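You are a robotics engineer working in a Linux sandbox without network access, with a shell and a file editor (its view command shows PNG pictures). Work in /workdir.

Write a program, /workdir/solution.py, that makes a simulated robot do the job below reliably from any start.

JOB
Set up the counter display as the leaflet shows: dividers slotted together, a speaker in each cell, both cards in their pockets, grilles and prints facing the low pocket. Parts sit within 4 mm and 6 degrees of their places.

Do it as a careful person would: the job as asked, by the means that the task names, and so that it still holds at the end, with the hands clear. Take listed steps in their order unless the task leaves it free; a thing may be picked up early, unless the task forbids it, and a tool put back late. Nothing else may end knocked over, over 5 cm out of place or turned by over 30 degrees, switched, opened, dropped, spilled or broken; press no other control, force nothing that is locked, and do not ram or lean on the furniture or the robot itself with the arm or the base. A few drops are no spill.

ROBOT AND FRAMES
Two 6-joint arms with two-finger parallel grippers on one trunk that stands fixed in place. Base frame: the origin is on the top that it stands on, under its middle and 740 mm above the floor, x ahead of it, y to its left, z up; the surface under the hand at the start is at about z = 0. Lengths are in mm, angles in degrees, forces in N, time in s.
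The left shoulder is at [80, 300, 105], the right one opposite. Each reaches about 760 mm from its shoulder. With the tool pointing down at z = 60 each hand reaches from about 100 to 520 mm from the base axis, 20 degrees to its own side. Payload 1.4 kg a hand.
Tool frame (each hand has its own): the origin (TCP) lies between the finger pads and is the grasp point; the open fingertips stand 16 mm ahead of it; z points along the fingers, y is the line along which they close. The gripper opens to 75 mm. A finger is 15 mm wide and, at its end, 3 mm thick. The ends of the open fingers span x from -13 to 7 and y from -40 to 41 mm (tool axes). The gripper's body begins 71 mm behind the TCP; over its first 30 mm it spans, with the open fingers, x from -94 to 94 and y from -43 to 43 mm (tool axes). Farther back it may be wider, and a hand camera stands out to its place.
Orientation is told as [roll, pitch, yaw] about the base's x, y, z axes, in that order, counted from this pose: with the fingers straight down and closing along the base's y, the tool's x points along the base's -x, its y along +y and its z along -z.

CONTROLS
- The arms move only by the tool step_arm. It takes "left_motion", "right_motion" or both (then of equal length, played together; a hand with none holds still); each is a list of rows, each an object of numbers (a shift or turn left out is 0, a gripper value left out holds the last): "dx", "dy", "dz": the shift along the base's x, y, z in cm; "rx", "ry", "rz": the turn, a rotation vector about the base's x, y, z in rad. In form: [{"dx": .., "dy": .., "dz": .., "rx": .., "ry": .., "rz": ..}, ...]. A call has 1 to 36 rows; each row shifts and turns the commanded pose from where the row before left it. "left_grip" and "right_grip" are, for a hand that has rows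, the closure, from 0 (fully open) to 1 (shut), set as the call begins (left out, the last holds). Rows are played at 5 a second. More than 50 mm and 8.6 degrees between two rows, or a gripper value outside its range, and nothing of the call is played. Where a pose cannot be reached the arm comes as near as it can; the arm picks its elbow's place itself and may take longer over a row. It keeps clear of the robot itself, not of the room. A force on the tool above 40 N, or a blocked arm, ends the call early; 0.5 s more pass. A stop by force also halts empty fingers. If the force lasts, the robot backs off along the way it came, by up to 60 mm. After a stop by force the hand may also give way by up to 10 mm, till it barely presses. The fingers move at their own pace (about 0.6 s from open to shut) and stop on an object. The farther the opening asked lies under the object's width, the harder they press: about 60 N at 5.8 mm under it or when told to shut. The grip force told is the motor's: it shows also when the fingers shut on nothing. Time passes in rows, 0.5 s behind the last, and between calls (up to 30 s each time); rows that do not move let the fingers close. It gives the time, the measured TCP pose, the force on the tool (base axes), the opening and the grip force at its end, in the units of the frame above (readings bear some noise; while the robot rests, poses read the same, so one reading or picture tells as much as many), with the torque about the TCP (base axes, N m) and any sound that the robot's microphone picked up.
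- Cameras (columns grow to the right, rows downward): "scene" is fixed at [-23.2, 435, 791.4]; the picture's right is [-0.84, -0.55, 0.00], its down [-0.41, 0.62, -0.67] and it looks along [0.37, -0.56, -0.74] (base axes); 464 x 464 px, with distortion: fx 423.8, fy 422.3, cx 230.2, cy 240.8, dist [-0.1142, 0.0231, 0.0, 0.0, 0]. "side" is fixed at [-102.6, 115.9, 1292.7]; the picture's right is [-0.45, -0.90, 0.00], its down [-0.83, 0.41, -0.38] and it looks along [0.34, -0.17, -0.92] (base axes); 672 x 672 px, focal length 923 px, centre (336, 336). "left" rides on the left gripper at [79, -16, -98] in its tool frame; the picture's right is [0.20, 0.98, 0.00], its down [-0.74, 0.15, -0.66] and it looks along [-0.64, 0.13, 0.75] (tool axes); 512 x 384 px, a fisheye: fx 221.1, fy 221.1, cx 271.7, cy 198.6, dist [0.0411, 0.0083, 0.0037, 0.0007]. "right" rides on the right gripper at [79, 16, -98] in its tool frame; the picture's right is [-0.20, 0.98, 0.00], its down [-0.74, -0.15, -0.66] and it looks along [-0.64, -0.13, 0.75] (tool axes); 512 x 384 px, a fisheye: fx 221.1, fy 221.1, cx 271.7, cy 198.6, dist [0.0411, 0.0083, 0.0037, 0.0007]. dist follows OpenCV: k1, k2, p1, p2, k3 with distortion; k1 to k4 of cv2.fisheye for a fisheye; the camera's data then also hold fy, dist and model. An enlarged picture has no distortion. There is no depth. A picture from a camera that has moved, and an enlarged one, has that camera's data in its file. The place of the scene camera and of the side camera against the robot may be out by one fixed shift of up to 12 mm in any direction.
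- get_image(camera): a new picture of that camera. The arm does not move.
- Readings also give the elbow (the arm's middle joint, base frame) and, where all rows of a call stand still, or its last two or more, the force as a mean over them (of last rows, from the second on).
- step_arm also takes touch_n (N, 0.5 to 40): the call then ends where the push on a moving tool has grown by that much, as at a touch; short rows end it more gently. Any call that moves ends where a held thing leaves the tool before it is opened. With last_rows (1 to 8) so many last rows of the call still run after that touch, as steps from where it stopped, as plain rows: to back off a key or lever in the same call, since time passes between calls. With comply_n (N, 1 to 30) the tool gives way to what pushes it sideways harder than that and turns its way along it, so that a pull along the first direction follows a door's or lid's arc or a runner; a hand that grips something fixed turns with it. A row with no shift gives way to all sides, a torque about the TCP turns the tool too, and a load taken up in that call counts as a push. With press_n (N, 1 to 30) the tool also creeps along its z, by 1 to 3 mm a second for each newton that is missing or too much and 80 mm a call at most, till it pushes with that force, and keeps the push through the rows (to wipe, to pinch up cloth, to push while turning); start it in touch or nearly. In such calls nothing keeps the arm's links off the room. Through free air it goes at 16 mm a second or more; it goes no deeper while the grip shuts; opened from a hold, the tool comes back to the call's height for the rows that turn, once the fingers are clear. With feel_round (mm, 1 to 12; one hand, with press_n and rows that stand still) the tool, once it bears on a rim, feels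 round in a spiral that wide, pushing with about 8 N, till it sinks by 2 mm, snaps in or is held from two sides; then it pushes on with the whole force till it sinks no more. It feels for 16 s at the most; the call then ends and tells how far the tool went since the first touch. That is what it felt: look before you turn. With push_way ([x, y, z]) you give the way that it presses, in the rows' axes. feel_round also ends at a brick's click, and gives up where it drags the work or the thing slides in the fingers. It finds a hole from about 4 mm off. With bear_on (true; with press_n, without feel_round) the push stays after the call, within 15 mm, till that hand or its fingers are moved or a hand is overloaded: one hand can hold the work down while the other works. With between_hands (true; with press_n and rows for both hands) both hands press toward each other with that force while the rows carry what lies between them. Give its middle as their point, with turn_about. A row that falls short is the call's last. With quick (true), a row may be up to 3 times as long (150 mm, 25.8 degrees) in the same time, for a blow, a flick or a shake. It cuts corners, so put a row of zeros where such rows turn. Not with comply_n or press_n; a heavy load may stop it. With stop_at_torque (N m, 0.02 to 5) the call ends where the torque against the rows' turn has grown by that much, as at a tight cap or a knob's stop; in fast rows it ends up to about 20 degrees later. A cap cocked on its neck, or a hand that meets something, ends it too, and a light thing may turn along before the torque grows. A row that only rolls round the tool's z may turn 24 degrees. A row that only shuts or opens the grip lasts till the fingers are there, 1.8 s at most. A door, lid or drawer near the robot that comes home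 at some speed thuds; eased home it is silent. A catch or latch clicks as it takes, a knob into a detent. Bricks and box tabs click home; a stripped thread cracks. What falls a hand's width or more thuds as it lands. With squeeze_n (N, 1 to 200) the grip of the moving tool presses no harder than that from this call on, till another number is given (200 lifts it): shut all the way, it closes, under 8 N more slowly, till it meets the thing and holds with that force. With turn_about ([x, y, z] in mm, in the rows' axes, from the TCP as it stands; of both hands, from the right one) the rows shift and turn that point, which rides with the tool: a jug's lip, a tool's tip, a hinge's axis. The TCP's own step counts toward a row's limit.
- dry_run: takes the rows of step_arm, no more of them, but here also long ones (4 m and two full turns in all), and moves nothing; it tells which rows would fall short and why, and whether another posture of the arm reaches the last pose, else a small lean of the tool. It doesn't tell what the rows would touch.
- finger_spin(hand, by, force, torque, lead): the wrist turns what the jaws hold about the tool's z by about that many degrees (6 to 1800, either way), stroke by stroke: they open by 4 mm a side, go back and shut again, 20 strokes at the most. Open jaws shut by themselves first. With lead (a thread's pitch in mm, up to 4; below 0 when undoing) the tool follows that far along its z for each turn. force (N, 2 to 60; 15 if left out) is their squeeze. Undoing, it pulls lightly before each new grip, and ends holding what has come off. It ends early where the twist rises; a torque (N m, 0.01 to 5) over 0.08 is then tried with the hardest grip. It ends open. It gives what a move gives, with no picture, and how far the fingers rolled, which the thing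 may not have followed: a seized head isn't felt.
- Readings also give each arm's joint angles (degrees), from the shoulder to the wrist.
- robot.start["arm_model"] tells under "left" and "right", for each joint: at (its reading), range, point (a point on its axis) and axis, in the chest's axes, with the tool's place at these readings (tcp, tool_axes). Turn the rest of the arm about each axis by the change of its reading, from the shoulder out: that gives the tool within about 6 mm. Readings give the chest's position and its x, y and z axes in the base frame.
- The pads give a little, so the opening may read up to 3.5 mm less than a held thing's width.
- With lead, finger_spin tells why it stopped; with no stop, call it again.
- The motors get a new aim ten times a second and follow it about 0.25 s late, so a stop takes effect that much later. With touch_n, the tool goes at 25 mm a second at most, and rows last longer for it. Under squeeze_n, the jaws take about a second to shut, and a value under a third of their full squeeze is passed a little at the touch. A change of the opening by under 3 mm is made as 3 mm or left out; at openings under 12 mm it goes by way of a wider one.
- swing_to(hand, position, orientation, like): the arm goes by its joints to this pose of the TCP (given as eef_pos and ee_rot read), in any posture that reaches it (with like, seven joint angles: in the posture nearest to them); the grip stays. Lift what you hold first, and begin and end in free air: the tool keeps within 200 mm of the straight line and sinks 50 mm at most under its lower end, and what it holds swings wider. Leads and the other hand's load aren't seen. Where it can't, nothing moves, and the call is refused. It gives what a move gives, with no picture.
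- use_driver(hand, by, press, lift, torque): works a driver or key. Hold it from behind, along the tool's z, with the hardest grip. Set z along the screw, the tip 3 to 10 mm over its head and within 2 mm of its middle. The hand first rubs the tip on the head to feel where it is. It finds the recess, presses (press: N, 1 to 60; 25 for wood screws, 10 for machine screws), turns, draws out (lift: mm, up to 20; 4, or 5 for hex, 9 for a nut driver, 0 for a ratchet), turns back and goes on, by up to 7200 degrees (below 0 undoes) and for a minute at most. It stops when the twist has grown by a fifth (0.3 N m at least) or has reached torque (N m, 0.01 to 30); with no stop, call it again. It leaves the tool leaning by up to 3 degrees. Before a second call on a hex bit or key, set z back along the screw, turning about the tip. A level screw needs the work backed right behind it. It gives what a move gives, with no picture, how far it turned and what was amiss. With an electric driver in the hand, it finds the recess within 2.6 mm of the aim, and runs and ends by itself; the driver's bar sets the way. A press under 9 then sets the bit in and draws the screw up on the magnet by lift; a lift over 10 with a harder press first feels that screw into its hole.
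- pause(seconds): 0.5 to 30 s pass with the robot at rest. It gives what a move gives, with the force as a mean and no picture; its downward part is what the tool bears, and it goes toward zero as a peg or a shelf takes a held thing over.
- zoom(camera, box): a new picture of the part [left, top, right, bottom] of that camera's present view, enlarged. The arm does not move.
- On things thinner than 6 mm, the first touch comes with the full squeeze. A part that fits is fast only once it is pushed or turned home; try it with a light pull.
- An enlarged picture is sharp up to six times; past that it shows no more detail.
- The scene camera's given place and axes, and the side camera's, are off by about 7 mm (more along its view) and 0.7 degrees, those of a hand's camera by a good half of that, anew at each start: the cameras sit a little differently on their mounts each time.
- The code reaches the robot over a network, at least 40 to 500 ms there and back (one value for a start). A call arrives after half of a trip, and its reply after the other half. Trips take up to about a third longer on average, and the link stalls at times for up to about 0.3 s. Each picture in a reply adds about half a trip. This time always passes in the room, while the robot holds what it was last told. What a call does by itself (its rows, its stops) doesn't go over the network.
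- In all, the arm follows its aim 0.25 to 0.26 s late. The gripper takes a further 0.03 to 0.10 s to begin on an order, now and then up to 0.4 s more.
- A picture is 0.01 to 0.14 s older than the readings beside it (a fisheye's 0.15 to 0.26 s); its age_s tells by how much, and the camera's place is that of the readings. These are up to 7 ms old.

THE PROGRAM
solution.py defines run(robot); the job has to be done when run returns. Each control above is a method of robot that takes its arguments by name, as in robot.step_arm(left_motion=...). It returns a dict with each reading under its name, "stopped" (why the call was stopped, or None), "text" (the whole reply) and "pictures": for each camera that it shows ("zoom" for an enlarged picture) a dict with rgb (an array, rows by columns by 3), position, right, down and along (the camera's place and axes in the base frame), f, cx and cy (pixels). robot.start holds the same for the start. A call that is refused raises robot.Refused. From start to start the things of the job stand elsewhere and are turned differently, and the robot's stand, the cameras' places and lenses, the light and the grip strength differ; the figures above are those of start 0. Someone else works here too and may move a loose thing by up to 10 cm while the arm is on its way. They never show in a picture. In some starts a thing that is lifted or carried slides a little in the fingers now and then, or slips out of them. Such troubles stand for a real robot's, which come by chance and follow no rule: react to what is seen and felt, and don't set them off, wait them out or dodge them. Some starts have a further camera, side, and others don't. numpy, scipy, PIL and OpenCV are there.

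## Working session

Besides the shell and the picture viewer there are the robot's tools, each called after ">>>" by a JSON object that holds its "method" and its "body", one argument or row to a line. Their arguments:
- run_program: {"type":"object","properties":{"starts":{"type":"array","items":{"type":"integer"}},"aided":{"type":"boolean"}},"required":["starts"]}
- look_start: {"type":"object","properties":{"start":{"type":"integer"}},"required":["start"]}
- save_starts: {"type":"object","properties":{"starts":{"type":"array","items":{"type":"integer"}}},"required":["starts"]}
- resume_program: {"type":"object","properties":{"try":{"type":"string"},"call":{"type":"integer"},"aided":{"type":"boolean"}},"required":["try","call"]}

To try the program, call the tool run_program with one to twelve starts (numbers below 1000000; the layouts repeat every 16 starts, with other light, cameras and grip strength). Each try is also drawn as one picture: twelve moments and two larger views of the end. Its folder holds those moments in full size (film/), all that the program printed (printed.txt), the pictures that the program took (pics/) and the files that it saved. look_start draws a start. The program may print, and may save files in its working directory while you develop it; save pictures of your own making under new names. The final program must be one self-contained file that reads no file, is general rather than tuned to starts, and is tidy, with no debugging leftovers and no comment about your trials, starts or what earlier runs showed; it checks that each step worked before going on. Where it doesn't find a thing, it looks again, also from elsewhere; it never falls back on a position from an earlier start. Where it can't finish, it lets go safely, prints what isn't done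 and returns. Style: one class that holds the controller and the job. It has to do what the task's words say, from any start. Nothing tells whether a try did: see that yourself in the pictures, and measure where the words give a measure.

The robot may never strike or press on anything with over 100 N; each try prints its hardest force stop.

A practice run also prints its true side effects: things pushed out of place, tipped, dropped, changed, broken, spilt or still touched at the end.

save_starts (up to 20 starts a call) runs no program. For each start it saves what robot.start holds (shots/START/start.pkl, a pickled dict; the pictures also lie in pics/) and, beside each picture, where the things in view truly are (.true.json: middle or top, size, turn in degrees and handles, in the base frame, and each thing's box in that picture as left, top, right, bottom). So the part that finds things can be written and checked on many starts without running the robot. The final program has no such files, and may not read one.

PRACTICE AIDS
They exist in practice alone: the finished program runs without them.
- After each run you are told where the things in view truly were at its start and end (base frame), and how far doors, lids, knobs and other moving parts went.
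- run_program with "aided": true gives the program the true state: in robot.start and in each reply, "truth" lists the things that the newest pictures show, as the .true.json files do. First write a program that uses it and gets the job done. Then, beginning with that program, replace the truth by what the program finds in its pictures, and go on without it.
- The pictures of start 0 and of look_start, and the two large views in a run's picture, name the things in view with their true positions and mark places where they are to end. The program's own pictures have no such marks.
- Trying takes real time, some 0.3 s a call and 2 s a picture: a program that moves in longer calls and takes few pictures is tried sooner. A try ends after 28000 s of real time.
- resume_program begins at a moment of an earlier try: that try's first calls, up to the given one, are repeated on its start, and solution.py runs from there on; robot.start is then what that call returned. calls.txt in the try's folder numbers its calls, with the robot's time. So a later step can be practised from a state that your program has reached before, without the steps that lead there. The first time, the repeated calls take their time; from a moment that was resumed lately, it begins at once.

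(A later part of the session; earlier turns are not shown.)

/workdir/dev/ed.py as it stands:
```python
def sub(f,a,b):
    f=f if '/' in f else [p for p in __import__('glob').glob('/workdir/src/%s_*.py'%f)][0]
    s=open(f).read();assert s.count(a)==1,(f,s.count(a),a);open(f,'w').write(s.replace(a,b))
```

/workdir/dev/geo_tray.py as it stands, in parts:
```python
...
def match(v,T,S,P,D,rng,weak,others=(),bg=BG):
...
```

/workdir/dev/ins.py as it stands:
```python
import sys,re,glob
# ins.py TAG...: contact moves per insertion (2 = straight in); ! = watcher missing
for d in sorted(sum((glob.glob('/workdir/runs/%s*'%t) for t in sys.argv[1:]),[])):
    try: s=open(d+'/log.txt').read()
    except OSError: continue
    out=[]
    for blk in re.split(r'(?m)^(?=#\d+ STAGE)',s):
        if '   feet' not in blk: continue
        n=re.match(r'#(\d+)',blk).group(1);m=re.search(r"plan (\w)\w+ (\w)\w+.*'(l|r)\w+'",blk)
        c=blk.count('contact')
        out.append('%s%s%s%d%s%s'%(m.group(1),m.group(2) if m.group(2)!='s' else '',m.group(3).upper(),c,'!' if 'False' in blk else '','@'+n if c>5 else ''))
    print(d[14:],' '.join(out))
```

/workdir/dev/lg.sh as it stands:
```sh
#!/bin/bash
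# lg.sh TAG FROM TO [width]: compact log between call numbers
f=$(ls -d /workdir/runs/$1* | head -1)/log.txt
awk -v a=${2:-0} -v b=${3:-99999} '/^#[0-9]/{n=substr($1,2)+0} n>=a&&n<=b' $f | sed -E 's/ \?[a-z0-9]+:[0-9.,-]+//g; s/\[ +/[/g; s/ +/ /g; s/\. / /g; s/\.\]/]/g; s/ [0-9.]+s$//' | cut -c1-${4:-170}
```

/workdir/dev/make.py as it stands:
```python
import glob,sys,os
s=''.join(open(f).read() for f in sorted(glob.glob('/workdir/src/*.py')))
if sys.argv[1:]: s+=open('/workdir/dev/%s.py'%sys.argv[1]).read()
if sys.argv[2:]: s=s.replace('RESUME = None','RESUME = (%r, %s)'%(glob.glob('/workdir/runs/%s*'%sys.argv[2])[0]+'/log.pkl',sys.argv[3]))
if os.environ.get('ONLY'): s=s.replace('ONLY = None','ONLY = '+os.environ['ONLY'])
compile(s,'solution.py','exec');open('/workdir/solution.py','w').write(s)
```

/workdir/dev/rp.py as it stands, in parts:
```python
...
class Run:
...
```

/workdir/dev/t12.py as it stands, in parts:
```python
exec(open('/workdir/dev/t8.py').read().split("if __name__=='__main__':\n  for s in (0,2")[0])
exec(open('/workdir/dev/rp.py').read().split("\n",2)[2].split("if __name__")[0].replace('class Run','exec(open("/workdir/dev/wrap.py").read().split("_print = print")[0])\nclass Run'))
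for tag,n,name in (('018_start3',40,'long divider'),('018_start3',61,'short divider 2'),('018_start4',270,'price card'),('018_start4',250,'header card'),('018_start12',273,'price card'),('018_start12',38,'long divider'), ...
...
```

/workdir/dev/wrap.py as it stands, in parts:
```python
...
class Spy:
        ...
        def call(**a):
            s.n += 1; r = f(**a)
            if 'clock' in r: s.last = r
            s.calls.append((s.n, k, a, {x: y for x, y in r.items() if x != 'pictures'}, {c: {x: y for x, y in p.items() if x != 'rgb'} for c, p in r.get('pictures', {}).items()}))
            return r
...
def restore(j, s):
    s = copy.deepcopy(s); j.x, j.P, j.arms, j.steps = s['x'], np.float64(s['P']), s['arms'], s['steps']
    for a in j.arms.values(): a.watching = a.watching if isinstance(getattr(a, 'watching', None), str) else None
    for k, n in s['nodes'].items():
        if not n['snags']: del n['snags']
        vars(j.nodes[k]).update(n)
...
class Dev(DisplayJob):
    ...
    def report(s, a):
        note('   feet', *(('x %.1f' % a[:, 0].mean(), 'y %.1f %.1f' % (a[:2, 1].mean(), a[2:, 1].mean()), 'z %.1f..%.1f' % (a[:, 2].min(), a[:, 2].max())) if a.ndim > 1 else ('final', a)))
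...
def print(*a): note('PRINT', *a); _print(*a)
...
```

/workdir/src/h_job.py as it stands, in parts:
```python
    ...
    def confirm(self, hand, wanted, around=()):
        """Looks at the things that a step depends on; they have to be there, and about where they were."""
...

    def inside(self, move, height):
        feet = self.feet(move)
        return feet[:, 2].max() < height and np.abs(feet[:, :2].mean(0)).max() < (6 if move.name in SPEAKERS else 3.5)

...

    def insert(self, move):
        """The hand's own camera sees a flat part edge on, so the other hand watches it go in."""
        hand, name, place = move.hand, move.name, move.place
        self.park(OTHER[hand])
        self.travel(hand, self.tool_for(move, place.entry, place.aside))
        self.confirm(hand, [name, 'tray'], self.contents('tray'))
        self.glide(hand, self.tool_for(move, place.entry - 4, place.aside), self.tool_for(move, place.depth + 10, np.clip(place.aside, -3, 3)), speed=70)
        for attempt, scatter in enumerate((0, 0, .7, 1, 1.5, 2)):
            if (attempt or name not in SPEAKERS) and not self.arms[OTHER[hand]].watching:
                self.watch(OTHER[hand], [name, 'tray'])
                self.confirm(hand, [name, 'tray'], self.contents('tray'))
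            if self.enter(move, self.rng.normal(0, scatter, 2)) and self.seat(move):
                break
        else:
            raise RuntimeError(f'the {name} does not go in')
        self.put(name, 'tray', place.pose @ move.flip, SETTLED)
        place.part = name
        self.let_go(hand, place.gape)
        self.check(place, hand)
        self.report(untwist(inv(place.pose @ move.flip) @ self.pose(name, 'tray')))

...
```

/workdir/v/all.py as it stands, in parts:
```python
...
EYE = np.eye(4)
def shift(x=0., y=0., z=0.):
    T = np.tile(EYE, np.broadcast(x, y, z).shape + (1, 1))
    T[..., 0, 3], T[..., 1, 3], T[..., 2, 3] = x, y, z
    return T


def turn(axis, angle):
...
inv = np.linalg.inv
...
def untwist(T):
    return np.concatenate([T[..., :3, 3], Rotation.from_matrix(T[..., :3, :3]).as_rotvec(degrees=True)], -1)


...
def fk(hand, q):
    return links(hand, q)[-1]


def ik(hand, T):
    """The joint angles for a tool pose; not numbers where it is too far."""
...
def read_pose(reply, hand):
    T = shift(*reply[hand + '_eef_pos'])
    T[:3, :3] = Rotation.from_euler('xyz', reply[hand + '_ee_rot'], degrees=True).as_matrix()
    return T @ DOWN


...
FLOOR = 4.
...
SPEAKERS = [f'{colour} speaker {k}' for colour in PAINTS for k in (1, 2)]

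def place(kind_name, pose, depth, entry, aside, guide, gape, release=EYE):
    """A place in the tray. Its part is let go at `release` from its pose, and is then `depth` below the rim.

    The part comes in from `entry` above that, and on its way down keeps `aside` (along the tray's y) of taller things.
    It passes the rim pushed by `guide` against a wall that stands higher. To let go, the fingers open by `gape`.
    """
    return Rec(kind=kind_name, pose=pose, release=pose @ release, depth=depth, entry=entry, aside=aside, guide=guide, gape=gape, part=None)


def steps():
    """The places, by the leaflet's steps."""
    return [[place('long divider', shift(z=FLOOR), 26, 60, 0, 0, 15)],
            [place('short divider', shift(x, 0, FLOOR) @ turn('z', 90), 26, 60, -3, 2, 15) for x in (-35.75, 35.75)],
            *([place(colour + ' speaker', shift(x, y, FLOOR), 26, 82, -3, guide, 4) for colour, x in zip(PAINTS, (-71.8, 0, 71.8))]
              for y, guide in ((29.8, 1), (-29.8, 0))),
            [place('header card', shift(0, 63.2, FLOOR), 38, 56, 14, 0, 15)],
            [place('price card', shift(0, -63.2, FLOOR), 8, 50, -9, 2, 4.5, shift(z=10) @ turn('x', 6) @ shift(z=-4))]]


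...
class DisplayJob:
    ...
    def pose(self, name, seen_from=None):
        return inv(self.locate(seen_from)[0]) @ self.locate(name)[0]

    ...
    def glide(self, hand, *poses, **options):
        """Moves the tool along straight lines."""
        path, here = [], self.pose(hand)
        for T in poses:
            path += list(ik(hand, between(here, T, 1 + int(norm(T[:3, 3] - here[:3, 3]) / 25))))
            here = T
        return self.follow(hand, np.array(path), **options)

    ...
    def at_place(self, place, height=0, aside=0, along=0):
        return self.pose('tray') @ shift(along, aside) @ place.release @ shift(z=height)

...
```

```bash
cd /workdir && python3 dev/ins.py 024; for s in 25 28; do grep -B3 -A7 "held thing left" runs/024_start$s/log.txt | sed -E 's/ \?[a-z0-9]+:[0-9.,-]+//g; s/\[ +/[/g; s/ +/ /g; s/\. / /g; s/\.\]/]/g; s/ [0-9.]+s$//' | cut -c1-110; echo; done; dev/lg.sh 024_start25 33 62 130
```

```text
024_start21 ldR3 sdR2 sdR2 yL2 rL2 bR2 yL2 bL4 rR2 hcR2 pcR2
024_start25 ldR12@32 ldR12@143 ldR12@220 ldR6@304 sdR4 sdR2 yL2 rL2 bR2 rR4 bL2 yL2 hcR4 pcR2
024_start27 ldR8@34 sdR2 sdR2 yL2 rL2 bL2 yL2 bL2 rL2 hcL3 pcL2
024_start28 ldR3 sdR2 sdR2 rR2 yR2 bR2 bL2 yR2 rR2 hcR2 pcR2
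024_start30 ldR3 sdR2 sdR2 rR2 bR2 yR2 rL2 yL11@209 bL3 hcR2 pcR2
024_start8 ldR5 sdR2 sdR2 rR2 bL2 yL2 yR2 bR2 rR2 hcL6@305 pcR2
#571 look left yel1:93.6,93.6/166
#572 l to [479 158 53] miss [1.2 -0.5 0.6] 0.1 F [-0 1 2] 
#573 l grip 0 -> 65.5 54.0
PRINT Trouble: the left arm was stopped: stopped in row 5 (left hand): the held thing left the tool; the comma
#574 RECOVER
#575 l grip 0 -> 0.0 41.3
#576 l to [462 163 131] miss [-0.6 0.6 -0.5] 0.1 F [0 -0 -2] 
#577 l to [266 374 240] miss [-0.8 0.1 -0.3] 0.4 F [1 -1 0] 
#578 r to [206 -96 238] miss [2.3 -0.7 2.5] 1.1 F [-0 -2 -2] 
#579 look right tra:87.8,78.6/383 rac:95.9,93.9/372(14) hea:98.8/304 pri:98.9/108 red1:94.6,95.6/112 red2:97.6
#579 STAGE

#168 look right blu1:94.8,94.8/120
#169 r to [111 -5 55] miss [0.3 -0.2 -0 ] 0.2 F [1 3 2] 
#170 r grip 0 -> 53.7 53.2
PRINT Trouble: the right arm was stopped: stopped in row 8 (right hand): the held thing left the tool; the com
#171 RECOVER
#172 r grip 0 -> 0.0 40.8
#173 r to [204 -94 237] miss [0.2 1.5 1 ] 0.9 F [-0 2 3] 
#174 look right tra:75.8,73.8/284 lon:92.9,91.9/72 sho1:87.7,87.7/95 red1:99.9/97 yel1:98.8/111 yel2:97.6/170 
#174 STAGE
plan blue speaker 1 ('4.0', 'right', 232, 'direct')
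plan blue speaker 2 ('1.5', 'right', 67, 'direct')

#33 r to [182 127 94] miss [-2.5 1.2 1.3] 0.2 F [-2 -6 -2] 
#34 look right tra:99.9/482(23) lon:97.9,97.9/143(29)
#35 r to [187 124 67] miss [1.8 -1.2 -3.2] 0.7 F [0 6 1] 
#36 l to [286 354 114] miss [-0.1 -1 0.2] 0.7 F [-1 0 0] 
 watch left long divider
#37 look left tra:93.9,94.9/734 lon:96.9,96.9/245(17)
#38 look right tra:100.9/448 lon:96.9,96.9/142
#39 r to [186 126 66] miss [0.8 -0.3 1.8] 0.3 F [-1 -6 -2] 
#40 look left tra:96.9,96.9/720 lon:99.9/239
#41 look right tra:100.9/450 lon:98.9/142
 feet x -0.9 y 0.7 1.1 z 31.5..32.9
#42 r to [186 125 62] miss [-0.7 -1 -2.7] 0.4 F [-0 -3 -1] 
#43 look left tra:96.9,96.9/703 lon:100.9/216
#44 look right tra:99.9/442 lon:96.9,98.9/142
 feet x 0.6 y -0.5 -1.1 z 27.9..28.3
#45 r to [186 127 63] miss [1.7 1 -0.4] 0.4 F [-0 -1 -1] 
#46 look left tra:97.9,96.9/708 lon:100.9/237
#47 look right tra:99.9/441 lon:98.9/142
 feet x -1.6 y 0.9 1.2 z 28.3..29.3
#48 r to [186 126 59] miss [-0.5 -0.2 5 ] 0.4 F [1 2 2] contact
 feet x -0.2 y 0.0 0.4 z 24.0..25.4
#50 r to [185 126 59] miss [-0.9 0.1 3.6] 0.6 F [-2 -7 -2] contact
 feet x -1.0 y -0.8 -0.6 z 22.9..25.3
#51 look left tra:97.9/700(30) lon:100.9/223(26)
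#52 look right tra:98.9/428 lon:98.9/141
 feet x -5.3 y 0.1 -2.8 z 18.4..27.3
#53 r to [187 124 68] miss [-0 -0.2 3.7] 0.4 F [-1 -7 -2] 
#54 look left tra:96.9,96.9/733 lon:98.9/250
#55 look right tra:100.9/450 lon:96.9,96.9/142
 feet x -1.6 y 0.1 -1.2 z 31.7..34.6
#56 r to [187 123 66] miss [0.4 -0.7 2 ] 0.2 F [-2 -6 -2] 
#57 look left tra:96.9,97.9/726 lon:100.9/230
#58 look right tra:100.9/448 lon:97.9/142
 feet x -0.5 y 0.1 -0.8 z 31.1..32.2
#59 r to [187 122 65] miss [0 -0.6 0.3] 0.1 F [-1 -6 -2] 
#60 look left tra:97.9,97.9/715 lon:99.9/221
#61 look right tra:100.9/448 lon:94.9,95.9/142
 feet x -0.4 y -0.1 -0.6 z 30.2..30.6
#62 r to [187 124 60] miss [0.2 0.4 5.7] 0.6 F [2 6 5] contact
 feet x -0.8 y 0.6 0.7 z 24.2..26.1
```

```bash
cd /workdir && export OMP_NUM_THREADS=1 && dev/lg.sh 024_start25 62 143 130 | grep -E "feet|contact" | cut -c1-62 | paste - - | head -40; rm -f v/a.png; python3 dev/rp.py 024_start25 2 750 51 52 60 61 >/dev/null
```

```text
#62 r to [187 124 60] miss [0.2 0.4 5.7] 0.6 F [2 6 5] contact	 feet x -0.8 y 0.6 0.7 z 24.2..26.1
#64 r to [186 124 59] miss [-0.7 1 3.6] 0.7 F [-1 -7 -1] conta	 feet x -1.7 y -0.2 0.7 z 22.7..25.1
 feet x -3.8 y -0.9 -0.3 z 19.5..26.4	 feet x -2.4 y 0.0 0.4 z 29.6..31.1
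 feet x 0.5 y 0.0 -0.7 z 25.8..26.5	 feet x -2.4 y 1.5 1.6 z 32.8..34.7
#76 r to [188 124 60] miss [0.4 0.2 6.2] 0.6 F [1 5 4] contact	 feet x -1.0 y 0.9 0.7 z 24.8..26.7
#78 r to [187 124 58] miss [-1 0.8 3.6] 0.6 F [-2 -6 -1] conta	 feet x -2.0 y -0.5 0.2 z 23.1..25.2
 feet x -3.6 y -1.5 -0.3 z 17.6..26.5	 feet x -4.2 y -0.6 -0.5 z 31.1..32.3
 feet x -2.4 y -0.2 -0.0 z 27.7..28.0	#87 r to [187 126 59] miss [-1.3 1.2 5.3] 0.6 F [1 6 3] contac
 feet x -3.4 y 0.2 0.6 z 23.9..25.6	#89 r to [187 127 59] miss [-0.8 1.2 3.6] 0.5 F [-1 -7 -2] con
 feet x -3.8 y -0.1 -0.3 z 23.2..25.1	 feet x -6.7 y -0.9 -0.1 z 21.4..26.4
 feet x -5.1 y 3.1 3.0 z 29.4..32.1	 feet x -1.1 y 2.6 2.2 z 29.5..29.6
#98 r to [193 125 60] miss [0.5 0.9 6.2] 0.5 F [3 8 4] contact	 feet x -2.2 y 4.9 4.6 z 25.4..26.4
#100 r to [191 126 60] miss [-1.2 0.9 4.8] 0.6 F [-0 -6 1] con	 feet x -3.4 y 2.5 2.2 z 24.6..26.0
 feet x -6.3 y 3.0 2.1 z 24.4..26.4	 feet x -0.1 y -1.1 -1.4 z 26.0..28.1
 feet x -0.6 y 0.6 -0.1 z 28.0..28.1	 feet x 2.0 y 0.9 -0.2 z 30.2..30.2
#112 r to [192 119 60] miss [0.5 0.4 5.7] 0.7 F [2 7 3] contac	 feet x 0.5 y 2.3 1.3 z 24.0..26.1
#114 r to [193 120 60] miss [1.6 1.2 4.5] 0.9 F [-1 -7 -2] con	 feet x -0.1 y 3.6 2.7 z 23.6..26.3
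 feet x -6.2 y 4.8 -2.3 z 22.7..27.6	
```

View /workdir/v/a.png

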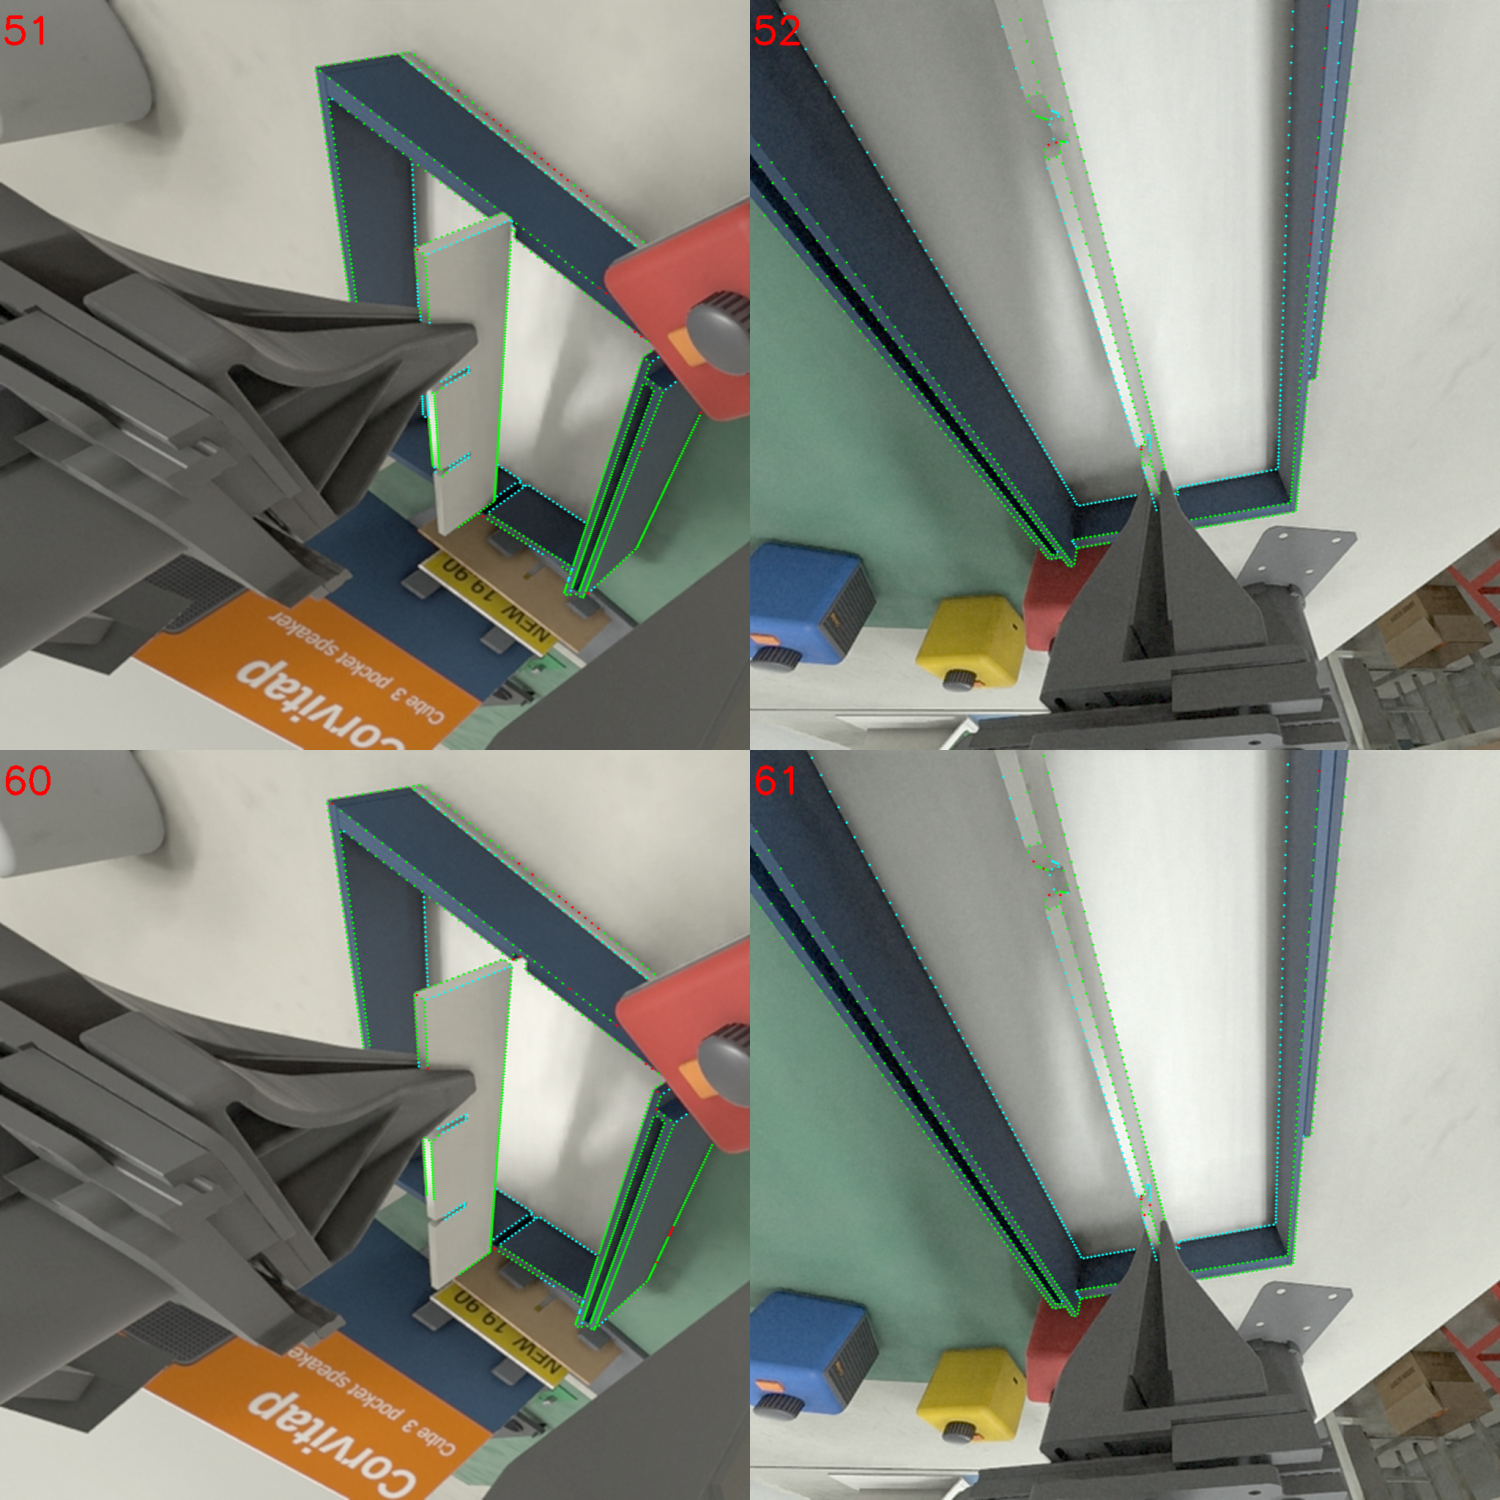

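```bash
cd /workdir && python3 - <<'E'
import sys; sys.path.insert(0,'dev')
from ed import sub
s=open('src/h_job.py').read()
a=s.index("    def inside(self");b=s.index("    def insert(self")
s=s[:a]+'''    def inside(self, move, height, corner=max):
        """Whether the part's highest (or lowest) lower corner is under this height, within the walls of its place."""
        feet = self.feet(move)
        return corner(feet[:, 2]) < height and np.abs(feet[:, :2].mean(0)).max() < (6 if move.name in SPEAKERS else 4)

    def tool_for(self, move, height, aside=0, along=0, pitch=0):
        """The tool pose that holds the part at a height over its place, and aside of it along the tray's y and x."""
        return self.at_place(move.place, height, aside, along) @ turn('y', pitch) @ move.flip @ self.pose(move.hand, move.name)

    def wiggle(self, move, height, aside=0, along=0, pitch=0):
        """Circles with a light push, so that an edge that bears on a rim slips in."""
        turns = np.linspace(0, 1, 33)
        spiral = np.r_[(1.5 + 3.5 * turns) * np.exp(8j * np.pi * turns), 0]
        along += spiral.real * (.2 if move.place.pitch else 1)
        self.glide(move.hand, *self.tool_for(move, height, aside + spiral.imag, along, pitch), speed=40, free=False)

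    def bear_down(self, move, aims, corner):
        """Comes down on the rim, and tells whether the part's highest (or lowest) lower corner got past it."""
        self.glide(move.hand, *(self.tool_for(move, *aim) for aim in aims), speed=20, free=False)
        self.report(self.feet(move))
        if corner(self.feet(move)[:, 2]) > move.place.depth - 3:
            self.wiggle(move, aims[-1][0] + 1, *aims[-1][1:])
        self.confirm(move.hand, [move.name, 'tray'])
        self.report(self.feet(move))
        return self.inside(move, move.place.depth - 2, corner)

    def enter(self, move, offset, pitch):
        """One try at the rim. A pitched part goes in with its low end first, which is then pushed against its wall."""
        depth, guide, (x, y) = move.place.depth, move.place.guide, offset - (.7 * pitch, 0)
        hover = depth + 2 * abs(pitch) + (7 if guide and depth > 10 else 4)
        for _ in range(3):
            self.glide(move.hand, self.tool_for(move, hover, y, x, pitch), speed=40)
            self.confirm(move.hand, [move.name, 'tray'])
            self.report(self.feet(move))
            if np.abs(self.feet(move)[:, :2] - (x, y)).max() < (1.3 if move.name in SPEAKERS else .8):
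                break
        if not pitch:
            return self.bear_down(move, [(depth + 1, y + guide, x), (depth - 6, y + 1.3 * guide, x)], max)
        return (self.bear_down(move, [(depth - 1.5, y, x, pitch)], min)
                and self.bear_down(move, [(depth - 2, 0, .7 * pitch, pitch), (depth - 7, 0, .7 * pitch, pitch / 4)], max))

    def seat(self, move):
        """Pushes the part home, and tells whether it got there. Beside a speaker the fingers may meet the rim just before."""
        for stuck in (False, True):
            if stuck:
                self.wiggle(move, self.feet(move)[:, 2].mean() - 7)
            self.glide(move.hand, self.tool_for(move, -3), speed=30, free=False)
            self.confirm(move.hand, [move.name, 'tray'])
            self.report(self.feet(move))
            if self.inside(move, 10 if move.name in SPEAKERS else 3.5):
                return True
        return False

'''+s[b:]
open('src/h_job.py','w').write(s)
sub('h','self.enter(move, self.rng.normal(0, scatter, 2))','self.enter(move, self.rng.normal(0, scatter, 2), place.pitch * (-1) ** attempt)')
sub('h','self.tool_for(move, place.depth + 10, np.clip','self.tool_for(move, place.depth + 11, np.clip')
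sub('d','gape, release=EYE):','gape, pitch=0, release=EYE):')
sub('d','''It passes the rim pushed by `guide` against a wall that stands higher. To let go, the fingers open by `gape`.
''','''It passes the rim pushed by `guide` against a wall that stands higher, or with one end lower by a `pitch`.
    To let go, the fingers open by `gape`.
''')
sub('d','guide=guide, gape=gape, part=None)','guide=guide, gape=gape,\n               pitch=pitch, part=None)')
sub('d',"shift(z=FLOOR), 26, 60, 0, 0, 15)","shift(z=FLOOR), 26, 60, 0, 0, 15, 2.3)")
sub('d',"38, 56, 14, 0, 15)","38, 56, 14, 0, 15, 2.3)")
sub('d',"2, 4.5, shift(z=10)","2, 4.5, 0, shift(z=10)")
E
python3 - <<'E'
s=open('/workdir/dev/wrap.py').read()
s=s.replace("s = copy.deepcopy(s); j.x, j.P, j.arms, j.steps = s['x'], np.float64(s['P']), s['arms'], s['steps']","s = copy.deepcopy(s); j.x, j.P, j.arms = s['x'], np.float64(s['P']), s['arms']\n    for a, b in zip(itertools.chain(*j.steps), itertools.chain(*s['steps'])): a.part = b.part")
open('/workdir/dev/wrap.py','w').write(s)
E
dev/lg.sh 024_start30 209 250 130 | grep -E "feet|contact|watch" | cut -c1-62 | paste - - | head -20; ONLY='[0]' python3 dev/make.py wrap
```

```text
 feet x 1.1 y -1.3 -1.6 z 27.1..28.3	 feet x -0.1 y 1.0 1.0 z 26.9..28.0
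#218 l to [252 -124 91] miss [1.4 -2.3 8.3] 0.8 F [-1 -2 2] co	 feet x 3.1 y 2.2 2.4 z 27.9..29.2
#219 l to [252 -127 91] miss [1.2 -5 7.7] 1.4 F [2 -5 1] conta	 feet x 6.4 y 2.1 2.0 z 27.6..29.6
 feet x 9.9 y 2.7 2.6 z 27.6..29.3	 watch right yellow speaker 1
 feet x 1.8 y 1.1 1.0 z 33.1..33.3	 feet x 5.6 y 1.9 2.2 z 36.6..38.0
 feet x 7.9 y 0.9 0.6 z 37.5..39.0	#233 l to [252 -126 91] miss [0.7 -3.2 8.1] 1.1 F [-0 -5 5] co
 feet x 4.2 y 2.0 2.2 z 27.5..29.1	#234 l to [253 -128 91] miss [2.6 -5 7.5] 1.6 F [-0 -4 3] cont
 feet x 6.3 y 3.8 3.9 z 27.2..29.6	 feet x 9.6 y 4.2 4.2 z 27.3..29.3
 feet x 0.9 y 0.2 0.4 z 30.2..31.2	#240 l to [252 -126 91] miss [2.2 -2.9 8.1] 1.3 F [-0 -3 5] co
 feet x 4.2 y 2.9 2.8 z 27.5..29.6	#242 l to [253 -129 92] miss [2.4 -5.9 7.8] 1.3 F [-0 -5 3] co
 feet x 7.2 y 2.8 2.9 z 28.0..29.9	 feet x 10.8 y 3.2 3.3 z 27.4..29.0
 feet x 4.3 y 3.8 4.1 z 28.9..29.3	 feet x 6.4 y 3.0 2.9 z 30.5..30.8
```

>>> {"method": "run_program", "body": {
  "starts": [25,27,9,14]
}}

```text
start 25: the program ran to its end; ended at 152 s after 79 calls; force stops 0; side effects: none; picture: runs/025_start25/film.png
truly, at the start (base frame, mm): blue display tray middle [201.0, 78.0, 21.0], turned -69.0 degrees; long divider middle [365.0, -156.0, 21.0], turned -180.0 degrees; short divider middle [436.0, -92.0, 21.0], turned -180.0 degrees; short divider middle [294.0, -92.0, 21.0], turned -180.0 degrees; small red speaker middle [434.0, -31.0, 34.0], turned 5.0 degrees; small red speaker middle [219.0, 259.0, 34.0], turned -95.0 degrees; small yellow speaker middle [472.0, 177.0, 34.0], turned 74.0 degrees; small yellow speaker middle [298.0, 343.0, 34.0], turned 102.0 degrees; small blue speaker middle [414.0, 78.0, 34.0], turned -166.0 degrees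; small blue speaker middle [396.0, 290.0, 34.0], turned -102.0 degrees; header card middle [365.0, -188.0, 74.0], turned -180.0 degrees; price card middle [300.0, -124.0, 24.0], turned -180.0 degrees; circuit board middle [375.0, -295.0, 22.0], turned -93.0 degrees; white battery clip middle [305.0, -335.0, 7.0], turned -90.0 degrees; red wireless module middle [305.0, -268.0, 5.0], turned -90.0 degrees; battery pack middle [245.0, -300.0, 8.0], turned -86.0 degrees
truly, at the end (base frame, mm): blue display tray middle [200.0, 80.0, 21.0], turned -69.0 degrees; long divider middle [200.0, 80.0, 19.0], turned -69.0 degrees; short divider middle [436.0, -92.0, 21.0], turned -180.0 degrees; short divider middle [294.0, -92.0, 21.0], turned -180.0 degrees; small red speaker middle [434.0, -31.0, 34.0], turned 5.0 degrees; small red speaker middle [219.0, 259.0, 34.0], turned -95.0 degrees; small yellow speaker middle [472.0, 177.0, 34.0], turned 74.0 degrees; small yellow speaker middle [298.0, 343.0, 34.0], turned 102.0 degrees; small blue speaker middle [414.0, 78.0, 34.0], turned -166.0 degrees; small blue speaker middle [396.0, 290.0, 34.0], turned -102.0 degrees; header card middle [254.0, -188.0, 74.0], turned -180.0 degrees; price card middle [300.0, -124.0, 24.0], turned -180.0 degrees; white battery clip middle [305.0, -335.0, 7.0], turned -90.0 degrees; battery pack middle [245.0, -300.0, 8.0], turned -86.0 degrees; red wireless module middle [305.0, -268.0, 5.0], turned -90.0 degrees; circuit board middle [375.0, -295.0, 22.0], turned -93.0 degrees
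The display is set up.

start 27: the program ran to its end; ended at 116 s after 70 calls; force stops 0; side effects: none; picture: runs/025_start27/film.png
truly, at the start (base frame, mm): blue display tray middle [183.0, 77.0, 21.0], turned 81.0 degrees; long divider middle [365.0, -156.0, 21.0], turned -180.0 degrees; short divider middle [436.0, -92.0, 21.0], turned -180.0 degrees; short divider middle [294.0, -92.0, 21.0], turned -180.0 degrees; small red speaker middle [476.0, 133.0, 34.0], turned 156.0 degrees; small red speaker middle [286.0, 276.0, 34.0], turned 119.0 degrees; small yellow speaker middle [249.0, 398.0, 34.0], turned -160.0 degrees; small yellow speaker middle [359.0, 94.0, 34.0], turned 61.0 degrees; small blue speaker middle [454.0, 242.0, 34.0], turned -122.0 degrees; small blue speaker middle [383.0, 430.0, 34.0], turned -53.0 degrees; header card middle [365.0, -188.0, 74.0], turned -180.0 degrees; price card middle [300.0, -124.0, 24.0], turned -180.0 degrees; circuit board middle [375.0, -295.0, 22.0], turned -93.0 degrees; white battery clip middle [305.0, -335.0, 7.0], turned -90.0 degrees; red wireless module middle [305.0, -268.0, 5.0], turned -90.0 degrees; battery pack middle [245.0, -300.0, 8.0], turned -86.0 degrees
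truly, at the end (base frame, mm): blue display tray middle [184.0, 81.0, 21.0], turned 81.0 degrees; long divider middle [184.0, 80.0, 19.0], turned -99.0 degrees; short divider middle [436.0, -92.0, 21.0], turned -180.0 degrees; short divider middle [294.0, -92.0, 21.0], turned -180.0 degrees; small red speaker middle [476.0, 133.0, 34.0], turned 156.0 degrees; small red speaker middle [286.0, 276.0, 34.0], turned 119.0 degrees; small yellow speaker middle [249.0, 398.0, 34.0], turned -160.0 degrees; small yellow speaker middle [359.0, 94.0, 34.0], turned 61.0 degrees; small blue speaker middle [454.0, 242.0, 34.0], turned -122.0 degrees; small blue speaker middle [383.0, 430.0, 34.0], turned -53.0 degrees; header card middle [252.0, -188.0, 74.0], turned -180.0 degrees; price card middle [300.0, -124.0, 24.0], turned -180.0 degrees; white battery clip middle [305.0, -335.0, 7.0], turned -90.0 degrees; battery pack middle [245.0, -300.0, 8.0], turned -86.0 degrees; long grey shell middle [290.0, -500.0, 28.0], turned -90.0 degrees; red wireless module middle [305.0, -268.0, 5.0], turned -90.0 degrees
The display is set up.

start 9: the program ran to its end; ended at 150 s after 82 calls; force stops 0; side effects: none; picture: runs/025_start9/film.png
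truly, at the start (base frame, mm): blue display tray middle [201.0, 78.0, 21.0], turned -69.0 degrees; long divider middle [365.0, -156.0, 21.0], turned -180.0 degrees; short divider middle [436.0, -92.0, 21.0], turned -180.0 degrees; short divider middle [294.0, -92.0, 21.0], turned -180.0 degrees; small red speaker middle [434.0, -31.0, 34.0], turned 5.0 degrees; small red speaker middle [219.0, 259.0, 34.0], turned -95.0 degrees; small yellow speaker middle [472.0, 177.0, 34.0], turned 74.0 degrees; small yellow speaker middle [298.0, 343.0, 34.0], turned 102.0 degrees; small blue speaker middle [414.0, 78.0, 34.0], turned -166.0 degrees; small blue speaker middle [396.0, 290.0, 34.0], turned -102.0 degrees; header card middle [365.0, -188.0, 74.0], turned -180.0 degrees; price card middle [300.0, -124.0, 24.0], turned -180.0 degrees; circuit board middle [375.0, -295.0, 22.0], turned -93.0 degrees; white battery clip middle [305.0, -335.0, 7.0], turned -90.0 degrees; red wireless module middle [305.0, -268.0, 5.0], turned -90.0 degrees; battery pack middle [245.0, -300.0, 8.0], turned -86.0 degrees
truly, at the end (base frame, mm): blue display tray middle [201.0, 79.0, 21.0], turned -69.0 degrees; long divider middle [201.0, 78.0, 19.0], turned -69.0 degrees; short divider middle [436.0, -92.0, 21.0], turned -180.0 degrees; short divider middle [294.0, -92.0, 21.0], turned -180.0 degrees; small red speaker middle [434.0, -31.0, 34.0], turned 5.0 degrees; small red speaker middle [219.0, 259.0, 34.0], turned -95.0 degrees; small yellow speaker middle [472.0, 177.0, 34.0], turned 74.0 degrees; small yellow speaker middle [298.0, 343.0, 34.0], turned 102.0 degrees; small blue speaker middle [414.0, 78.0, 34.0], turned -166.0 degrees; small blue speaker middle [396.0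, 290.0, 34.0], turned -102.0 degrees; header card middle [255.0, -188.0, 74.0], turned 180.0 degrees; price card middle [300.0, -124.0, 24.0], turned -180.0 degrees; white battery clip middle [305.0, -335.0, 7.0], turned -90.0 degrees; battery pack middle [245.0, -300.0, 8.0], turned -86.0 degrees; red wireless module middle [305.0, -268.0, 5.0], turned -90.0 degrees; circuit board middle [375.0, -295.0, 22.0], turned -93.0 degrees
The display is set up.

start 14: the program ran to its end; ended at 102 s after 61 calls; force stops 0; side effects: none; picture: runs/025_start14/film.png
truly, at the start (base frame, mm): blue display tray middle [269.0, -123.0, 21.0], turned -93.0 degrees; long divider middle [365.0, -356.0, 21.0], turned -180.0 degrees; short divider middle [436.0, -292.0, 21.0], turned -180.0 degrees; short divider middle [294.0, -292.0, 21.0], turned -180.0 degrees; small red speaker middle [431.0, -205.0, 34.0], turned -75.0 degrees; small red speaker middle [378.0, 158.0, 34.0], turned 177.0 degrees; small yellow speaker middle [380.0, 44.0, 34.0], turned 172.0 degrees; small yellow speaker middle [133.0, -77.0, 34.0], turned 36.0 degrees; small blue speaker middle [470.0, -98.0, 34.0], turned -159.0 degrees; small blue speaker middle [524.0, 234.0, 34.0], turned -7.0 degrees; header card middle [365.0, -388.0, 74.0], turned -180.0 degrees; price card middle [300.0, -324.0, 24.0], turned -180.0 degrees; circuit board middle [375.0, -495.0, 22.0], turned -93.0 degrees; battery pack middle [245.0, -500.0, 8.0], turned -86.0 degrees; white battery clip middle [305.0, -535.0, 7.0], turned -90.0 degrees; leaflet middle [628.0, -113.0, 133.0], turned -89.0 degrees
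truly, at the end (base frame, mm): blue display tray middle [269.0, -123.0, 21.0], turned -93.0 degrees; long divider middle [269.0, -122.0, 19.0], turned -93.0 degrees; short divider middle [436.0, -292.0, 21.0], turned -180.0 degrees; short divider middle [294.0, -292.0, 21.0], turned -180.0 degrees; small red speaker middle [431.0, -205.0, 34.0], turned -75.0 degrees; small red speaker middle [378.0, 158.0, 34.0], turned 177.0 degrees; small yellow speaker middle [380.0, 44.0, 34.0], turned 172.0 degrees; small yellow speaker middle [133.0, -77.0, 34.0], turned 36.0 degrees; small blue speaker middle [470.0, -98.0, 34.0], turned -159.0 degrees; small blue speaker middle [524.0, 234.0, 34.0], turned -7.0 degrees; header card middle [251.0, -388.0, 74.0], turned 180.0 degrees; price card middle [300.0, -324.0, 24.0], turned -180.0 degrees; red wireless module middle [305.0, -468.0, 5.0], turned -90.0 degrees; battery pack middle [245.0, -500.0, 8.0], turned -86.0 degrees; white battery clip middle [305.0, -535.0, 7.0], turned -90.0 degrees; circuit board middle [375.0, -495.0, 22.0], turned -93.0 degrees
The display is set up.
```

```bash
cd /workdir && python3 dev/ins.py 025; for s in 25 27; do dev/lg.sh 025_start$s 30 90 130 | grep -E "feet" | cut -c7-42 | paste - - - | head -8; echo; done; export OMP_NUM_THREADS=1; rm -f v/a.png; dev/lg.sh 024_start30 205 216 100;  python3 dev/rp.py 024_start30 3 480 216 220 222 >/dev/null
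```

```text
025_start14 ldR3
025_start25 ldR6@34
025_start27 ldR4
025_start9 ldR6@34
x -2.0 y 0.1 0.6 z 28.4..35.7	x -2.2 y 0.8 0.5 z 21.0..29.4	x -3.3 y 1.2 0.2 z 21.1..29.8
x 0.1 y 0.5 0.4 z 20.9..25.0	x -1.4 y 0.7 0.2 z 19.7..26.8	x -0.4 y 0.9 -0.5 z 34.4..39.6
x 0.1 y 1.7 0.7 z 33.0..39.9	x 2.1 y 0.2 -0.6 z 29.6..38.7	x 1.6 y -0.2 0.1 z 18.2..28.1
x 0.8 y -0.6 -0.9 z 17.7..27.3	x -1.7 y -0.9 -1.3 z 14.8..19.6	x 0.0 y -0.2 -0.6 z 15.0..19.6
x -0.3 y -0.1 -0.7 z -0.0..1.0	final [0.04 -0.17 0.15 0.09 0.01 -0.	

x 0.1 y 0.5 -0.7 z 33.8..40.8	x 0.0 y 0.3 -0.6 z 32.5..40.3	x -2.0 y 0.3 0.9 z 29.2..38.5
x -0.5 y 0.2 0.5 z 24.5..32.2	x -0.8 y -0.6 0.2 z 20.8..30.0	x 1.8 y -0.5 -0.3 z 16.3..19.2
x 0.2 y -0.5 -0.2 z 15.9..19.4	x -0.4 y 0.0 0.1 z -0.1..0.6	final [0.43 -0.27 -0 -0.52 -0.02 0.0

#205 look left yel1:100.9/79
#206 l to [388 52 58] miss [-0.4 -0.7 0.1] 0.2 F [3 -0 1] 
#207 l grip 0 -> 65.5 55.8
#208 l to [386 53 129] miss [0.7 2.2 -2.5] 1.0 F [-0 0 -3] 
#209 look left yel1:98.9/112
#209 STAGE
plan yellow speaker 1 ('2.3', 'left', 256, 'direct')
#211 l to [243 -123 144] miss [-0.7 -1 -1.4] 1.4 F [0 0 -0] 
#212 look left !tra:63.8,63.8/438 !lon:56.8,51.8,58.7/36 red1:97.8,98.8/60 red2:95.8,96.8/111 yel2:9
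#213 l to [246 -122 94] miss [-3.3 -0.1 -5.9] 1.2 F [1 -11 1] 
#214 l to [249 -121 92] miss [-1.7 0.5 -1.1] 0.5 F [-0 -5 -0] 
#215 look left tra:82.9,82.9/310 yel1:70.9,68.9,69.9/98
 feet x 1.1 y -1.3 -1.6 z 27.1..28.3
#216 l to [251 -119 90] miss [0.4 2.7 -2.7] 0.8 F [0 0 -3] Traceback (most recent call last):
  File "/workdir/dev/rp.py", line 29, in <module>
    ims.append(R.draw(int(n.rstrip('p')),None,not n.endswith('p'),4 if crop else 2,nm[crop[0]] if crop else None))
               ~~~~~~^^^^^^^^^^^^^^^^^^^^^^^^^^^^^^^^^^^^^^^^^^^^^^^^^^^^^^^^^^^^^^^^^^^^^^^^^^^^^^^^^^^^^^^^^^^^
  File "/workdir/dev/rp.py", line 15, in draw
    cam,nm=s.at(n)
           ~~~~^^^
  File "/workdir/dev/rp.py", line 11, in at
    s.n=n;_,cam,names,snap=s.snap[n];restore(s.j,snap);return cam,names
                           ~~~~~~^^^
KeyError: 216
```

View /workdir/v/a.png

```text
The path /workdir/v/a.png does not exist. Please provide a valid path.
```

```bash
cd /workdir && export OMP_NUM_THREADS=1; sed -i 's/\[(depth - 2, 0, .7 \* pitch, pitch), (depth - 7, 0, .7 \* pitch, pitch \/ 4)\]/[(depth - 2, 0, 1.2 * pitch, pitch), (depth - 7, 0, 1.2 * pitch, pitch \/ 4)]/' src/h_job.py; rm -f v/a.png; dev/lg.sh 024_start30 217 225 120 | grep -v feet; dev/lg.sh 024_start30 244 275 100 | grep -E "feet|contact" | cut -c1-62 | paste - - ;  python3 dev/rp.py 024_start30 3 500 217 220 223 >/dev/null
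```

```text
#217 look left tra:88.9,88.9/282 yel1:65.9,67.9,65.9/102
#218 l to [252 -124 91] miss [1.4 -2.3 8.3] 0.8 F [-1 -2 2] contact
#219 l to [252 -127 91] miss [1.2 -5 7.7] 1.4 F [2 -5 1] contact
#220 look left tra:93.9,92.9/262 yel1:60.8,58.8,76.8/114
#221 r to [364 -270 213] miss [1.9 0.2 -0.8] 0.5 F [0 -0 1] 
 watch right yellow speaker 1
#222 look right tra:71.9,71.9/344 lon:61.6,72.6,72.6/31 red1:97.6/68 red2:94.7,91.7/97(12) yel1:62.7,82.7/56(23) yel2:76
#223 look left tra:87.8,86.8/277(12) !lon:58.9,50.9,49.8/67 sho2:60.4,65.4,71.8/65 red1:91.6,88.6/76 red2:88.7,91.7/118(
#224 l to [251 -120 96] miss [-0 1.9 2.8] 0.3 F [-2 2 -3] 
#225 look right tra:84.7,84.7/260 yel1:66.7,71.7,71.7/107(15)
 feet x 10.8 y 3.2 3.3 z 27.4..29.0	 feet x 4.3 y 3.8 4.1 z 28.9..29.3
 feet x 6.4 y 3.0 2.9 z 30.5..30.8	 feet x 6.2 y 3.0 2.9 z 29.9..30.3
#254 l to [256 -125 91] miss [1.5 -1.8 7.9] 0.8 F [-0 -6 6] co	 feet x 3.1 y 5.6 5.8 z 27.7..28.9
#255 l to [254 -128 92] miss [1 -4.3 8.3] 1.2 F [-1 -5 2] cont	 feet x 6.2 y 4.7 4.5 z 28.4..30.1
 feet x 9.7 y 5.2 4.9 z 27.7..29.3	 feet x 1.1 y 1.7 1.6 z 25.4..27.1
 feet x 2.4 y 2.0 2.1 z 25.6..26.4	 feet x 3.2 y 2.5 2.4 z 28.4..29.0
#267 l to [255 -122 89] miss [-0.2 -0.6 5.9] 0.8 F [-2 -5 4] c	 feet x 0.2 y 3.9 4.0 z 25.8..27.1
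#268 l to [253 -122 81] miss [-0.2 -0.6 -2.7] 0.5 F [1 -6 0] c	 feet x -0.3 y 1.3 1.5 z 18.2..18.8
 feet x 3.0 y 2.0 2.2 z 16.6..17.8	#271 l to [253 -122 63] miss [1.1 0.8 2.3] 0.5 F [1 -7 1] cont
 feet x 3.2 y 2.1 2.5 z -1.6..-1.0	
```

View /workdir/v/a.png

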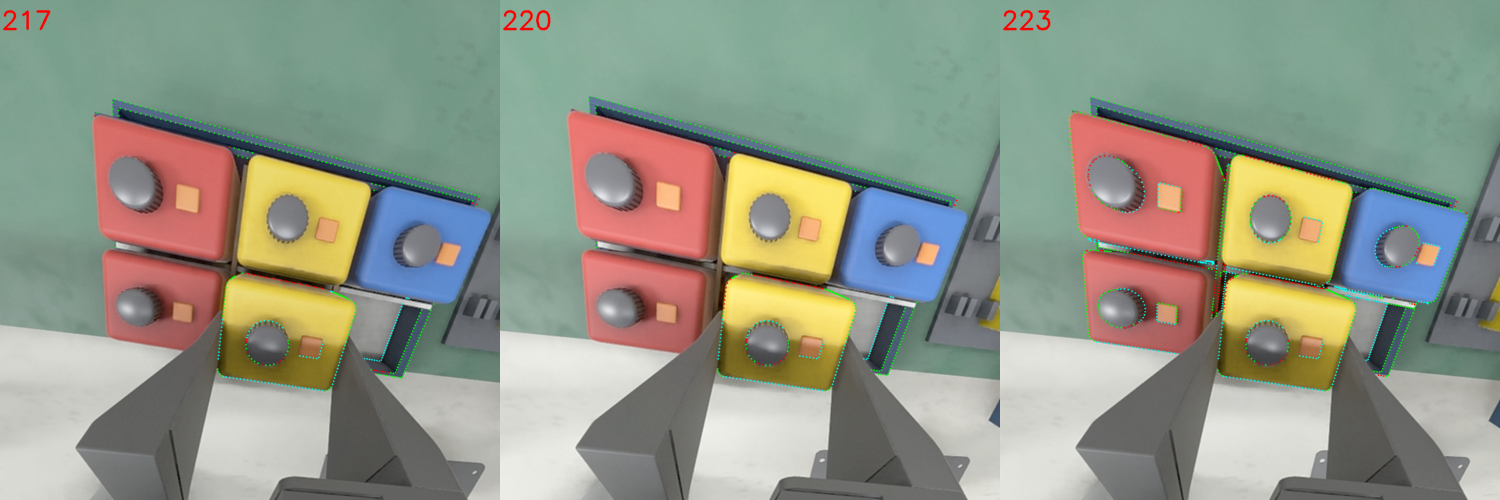

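```bash
cd /workdir && export OMP_NUM_THREADS=1; cat > dev/comp.py <<'E'
import sys
sys.argv=sys.argv[:1]
exec(open('/workdir/dev/rp.py').read())
from scipy.optimize import least_squares
D=[]
for d in sorted(glob.glob('/workdir/runs/02[0245]_start*')):
    try: R=Run(d.split('/')[-1])
    except Exception: continue
    L=open(d+'/log.txt').read().split('\n');prev=False
    for k,l in enumerate(L):
        m=re.match(r'#(\d+) (\w) to \[(.*?)\] miss \[(.*?)\].*contact',l)
        if not m or 'feet' not in L[k+1]: continue
        n=int(m.group(1));hand='left' if m.group(2)=='l' else 'right';miss=np.array(m.group(4).split(),float)
        if miss[2]<3 or n not in R.call: continue
        nxt=min(s for s in R.snap if s>n);R.at(nxt);j=R.j;load=j.arms[hand].load
        if not load: continue
        q=ik(hand,read_pose(R.call[n][3],hand));T=fk(hand,q);foot=(T@j.pose(load,hand))[:3,3]
        J=np.array([untwist(fk(hand,q+.01*e)@inv(T))*100 for e in np.eye(6)]).T
        at=lambda p:J[:3]+np.cross(np.radians(J[3:].T),p).T
        D.append((at(T[:3,3]),at(foot),miss,'contact' in L[k-2] and 'feet' in L[k-1],load))
print(len(D))
def pred(c,d):
    v=d[0]@(c*d[1][2]);return v[:2]/v[2]*d[2][2]
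for wig in (False,True):
    S=[d for d in D if d[3]==wig]
    f=lambda p:np.concatenate([pred(np.array([1,1,*np.exp(p[:3]),1]),d)*p[3]-d[2][:2] for d in S])
    r=least_squares(f,[0,1,1,1],loss='soft_l1')
    print(wig,len(S),np.exp(r.x[:3]),r.x[3],'rms',np.sqrt(np.mean(r.fun**2)),'raw',np.sqrt(np.mean([d[2][:2]**2 for d in S])))
    for c in ([1,1,1,2,8,8],[1,1,1,4,4,4],[1,1,1,8,8,8],[1,1,1,2,2,2]):
        P=np.concatenate([pred(np.array(c),d) for d in S]);M=np.concatenate([d[2][:2] for d in S]);g=P@M/(P@P);print('  ',c,'gain %.2f rms %.2f'%(g,np.sqrt(np.mean((g*P-M)**2))))
E
python3 dev/comp.py
```

```text
115
False 79 [0.18 0.16 0.51] 0.7698765996669742 rms 1.0859742410536395 raw 1.137368715473003
   [1, 1, 1, 2, 8, 8] gain 0.15 rms 1.10
   [1, 1, 1, 4, 4, 4] gain 0.15 rms 1.11
   [1, 1, 1, 8, 8, 8] gain 0.06 rms 1.13
   [1, 1, 1, 2, 2, 2] gain 0.25 rms 1.09
True 36 [0.17 0.91 0.49] 5.476503370131475 rms 1.714924674057144 raw 2.503469814299967
   [1, 1, 1, 2, 8, 8] gain 0.80 rms 2.08
   [1, 1, 1, 4, 4, 4] gain 1.07 rms 1.98
   [1, 1, 1, 8, 8, 8] gain 0.62 rms 2.12
   [1, 1, 1, 2, 2, 2] gain 1.47 rms 1.90
```

```bash
cd /workdir && python3 - <<'E'
import re,glob,numpy as np
A=[]
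for d in sorted(glob.glob('runs/0[12]*_start*/log.txt')):
    L=open(d).read().split('\n')
    for k in range(len(L)-3):
        m=[re.match(r'#(\d+) (\w) to \[(.*?)\] miss \[(.*?)\].*contact',L[i]) for i in (k,k+2)]
        if all(m) and 'feet' in L[k+1]:
            a,b=(np.array(x.group(4).split(),float) for x in m)
            if b[2]>2.5: A.append(np.r_[a,b])
A=np.array(A);P=A[:,:2].ravel();M=A[:,3:5].ravel();g=P@M/(P@P)
print(len(A),g,np.sqrt(np.mean(M**2)),np.sqrt(np.mean((M-g*P)**2)))
E
```

```text
49 1.0541054788505633 2.3186246803144455 1.7470090190518313
```

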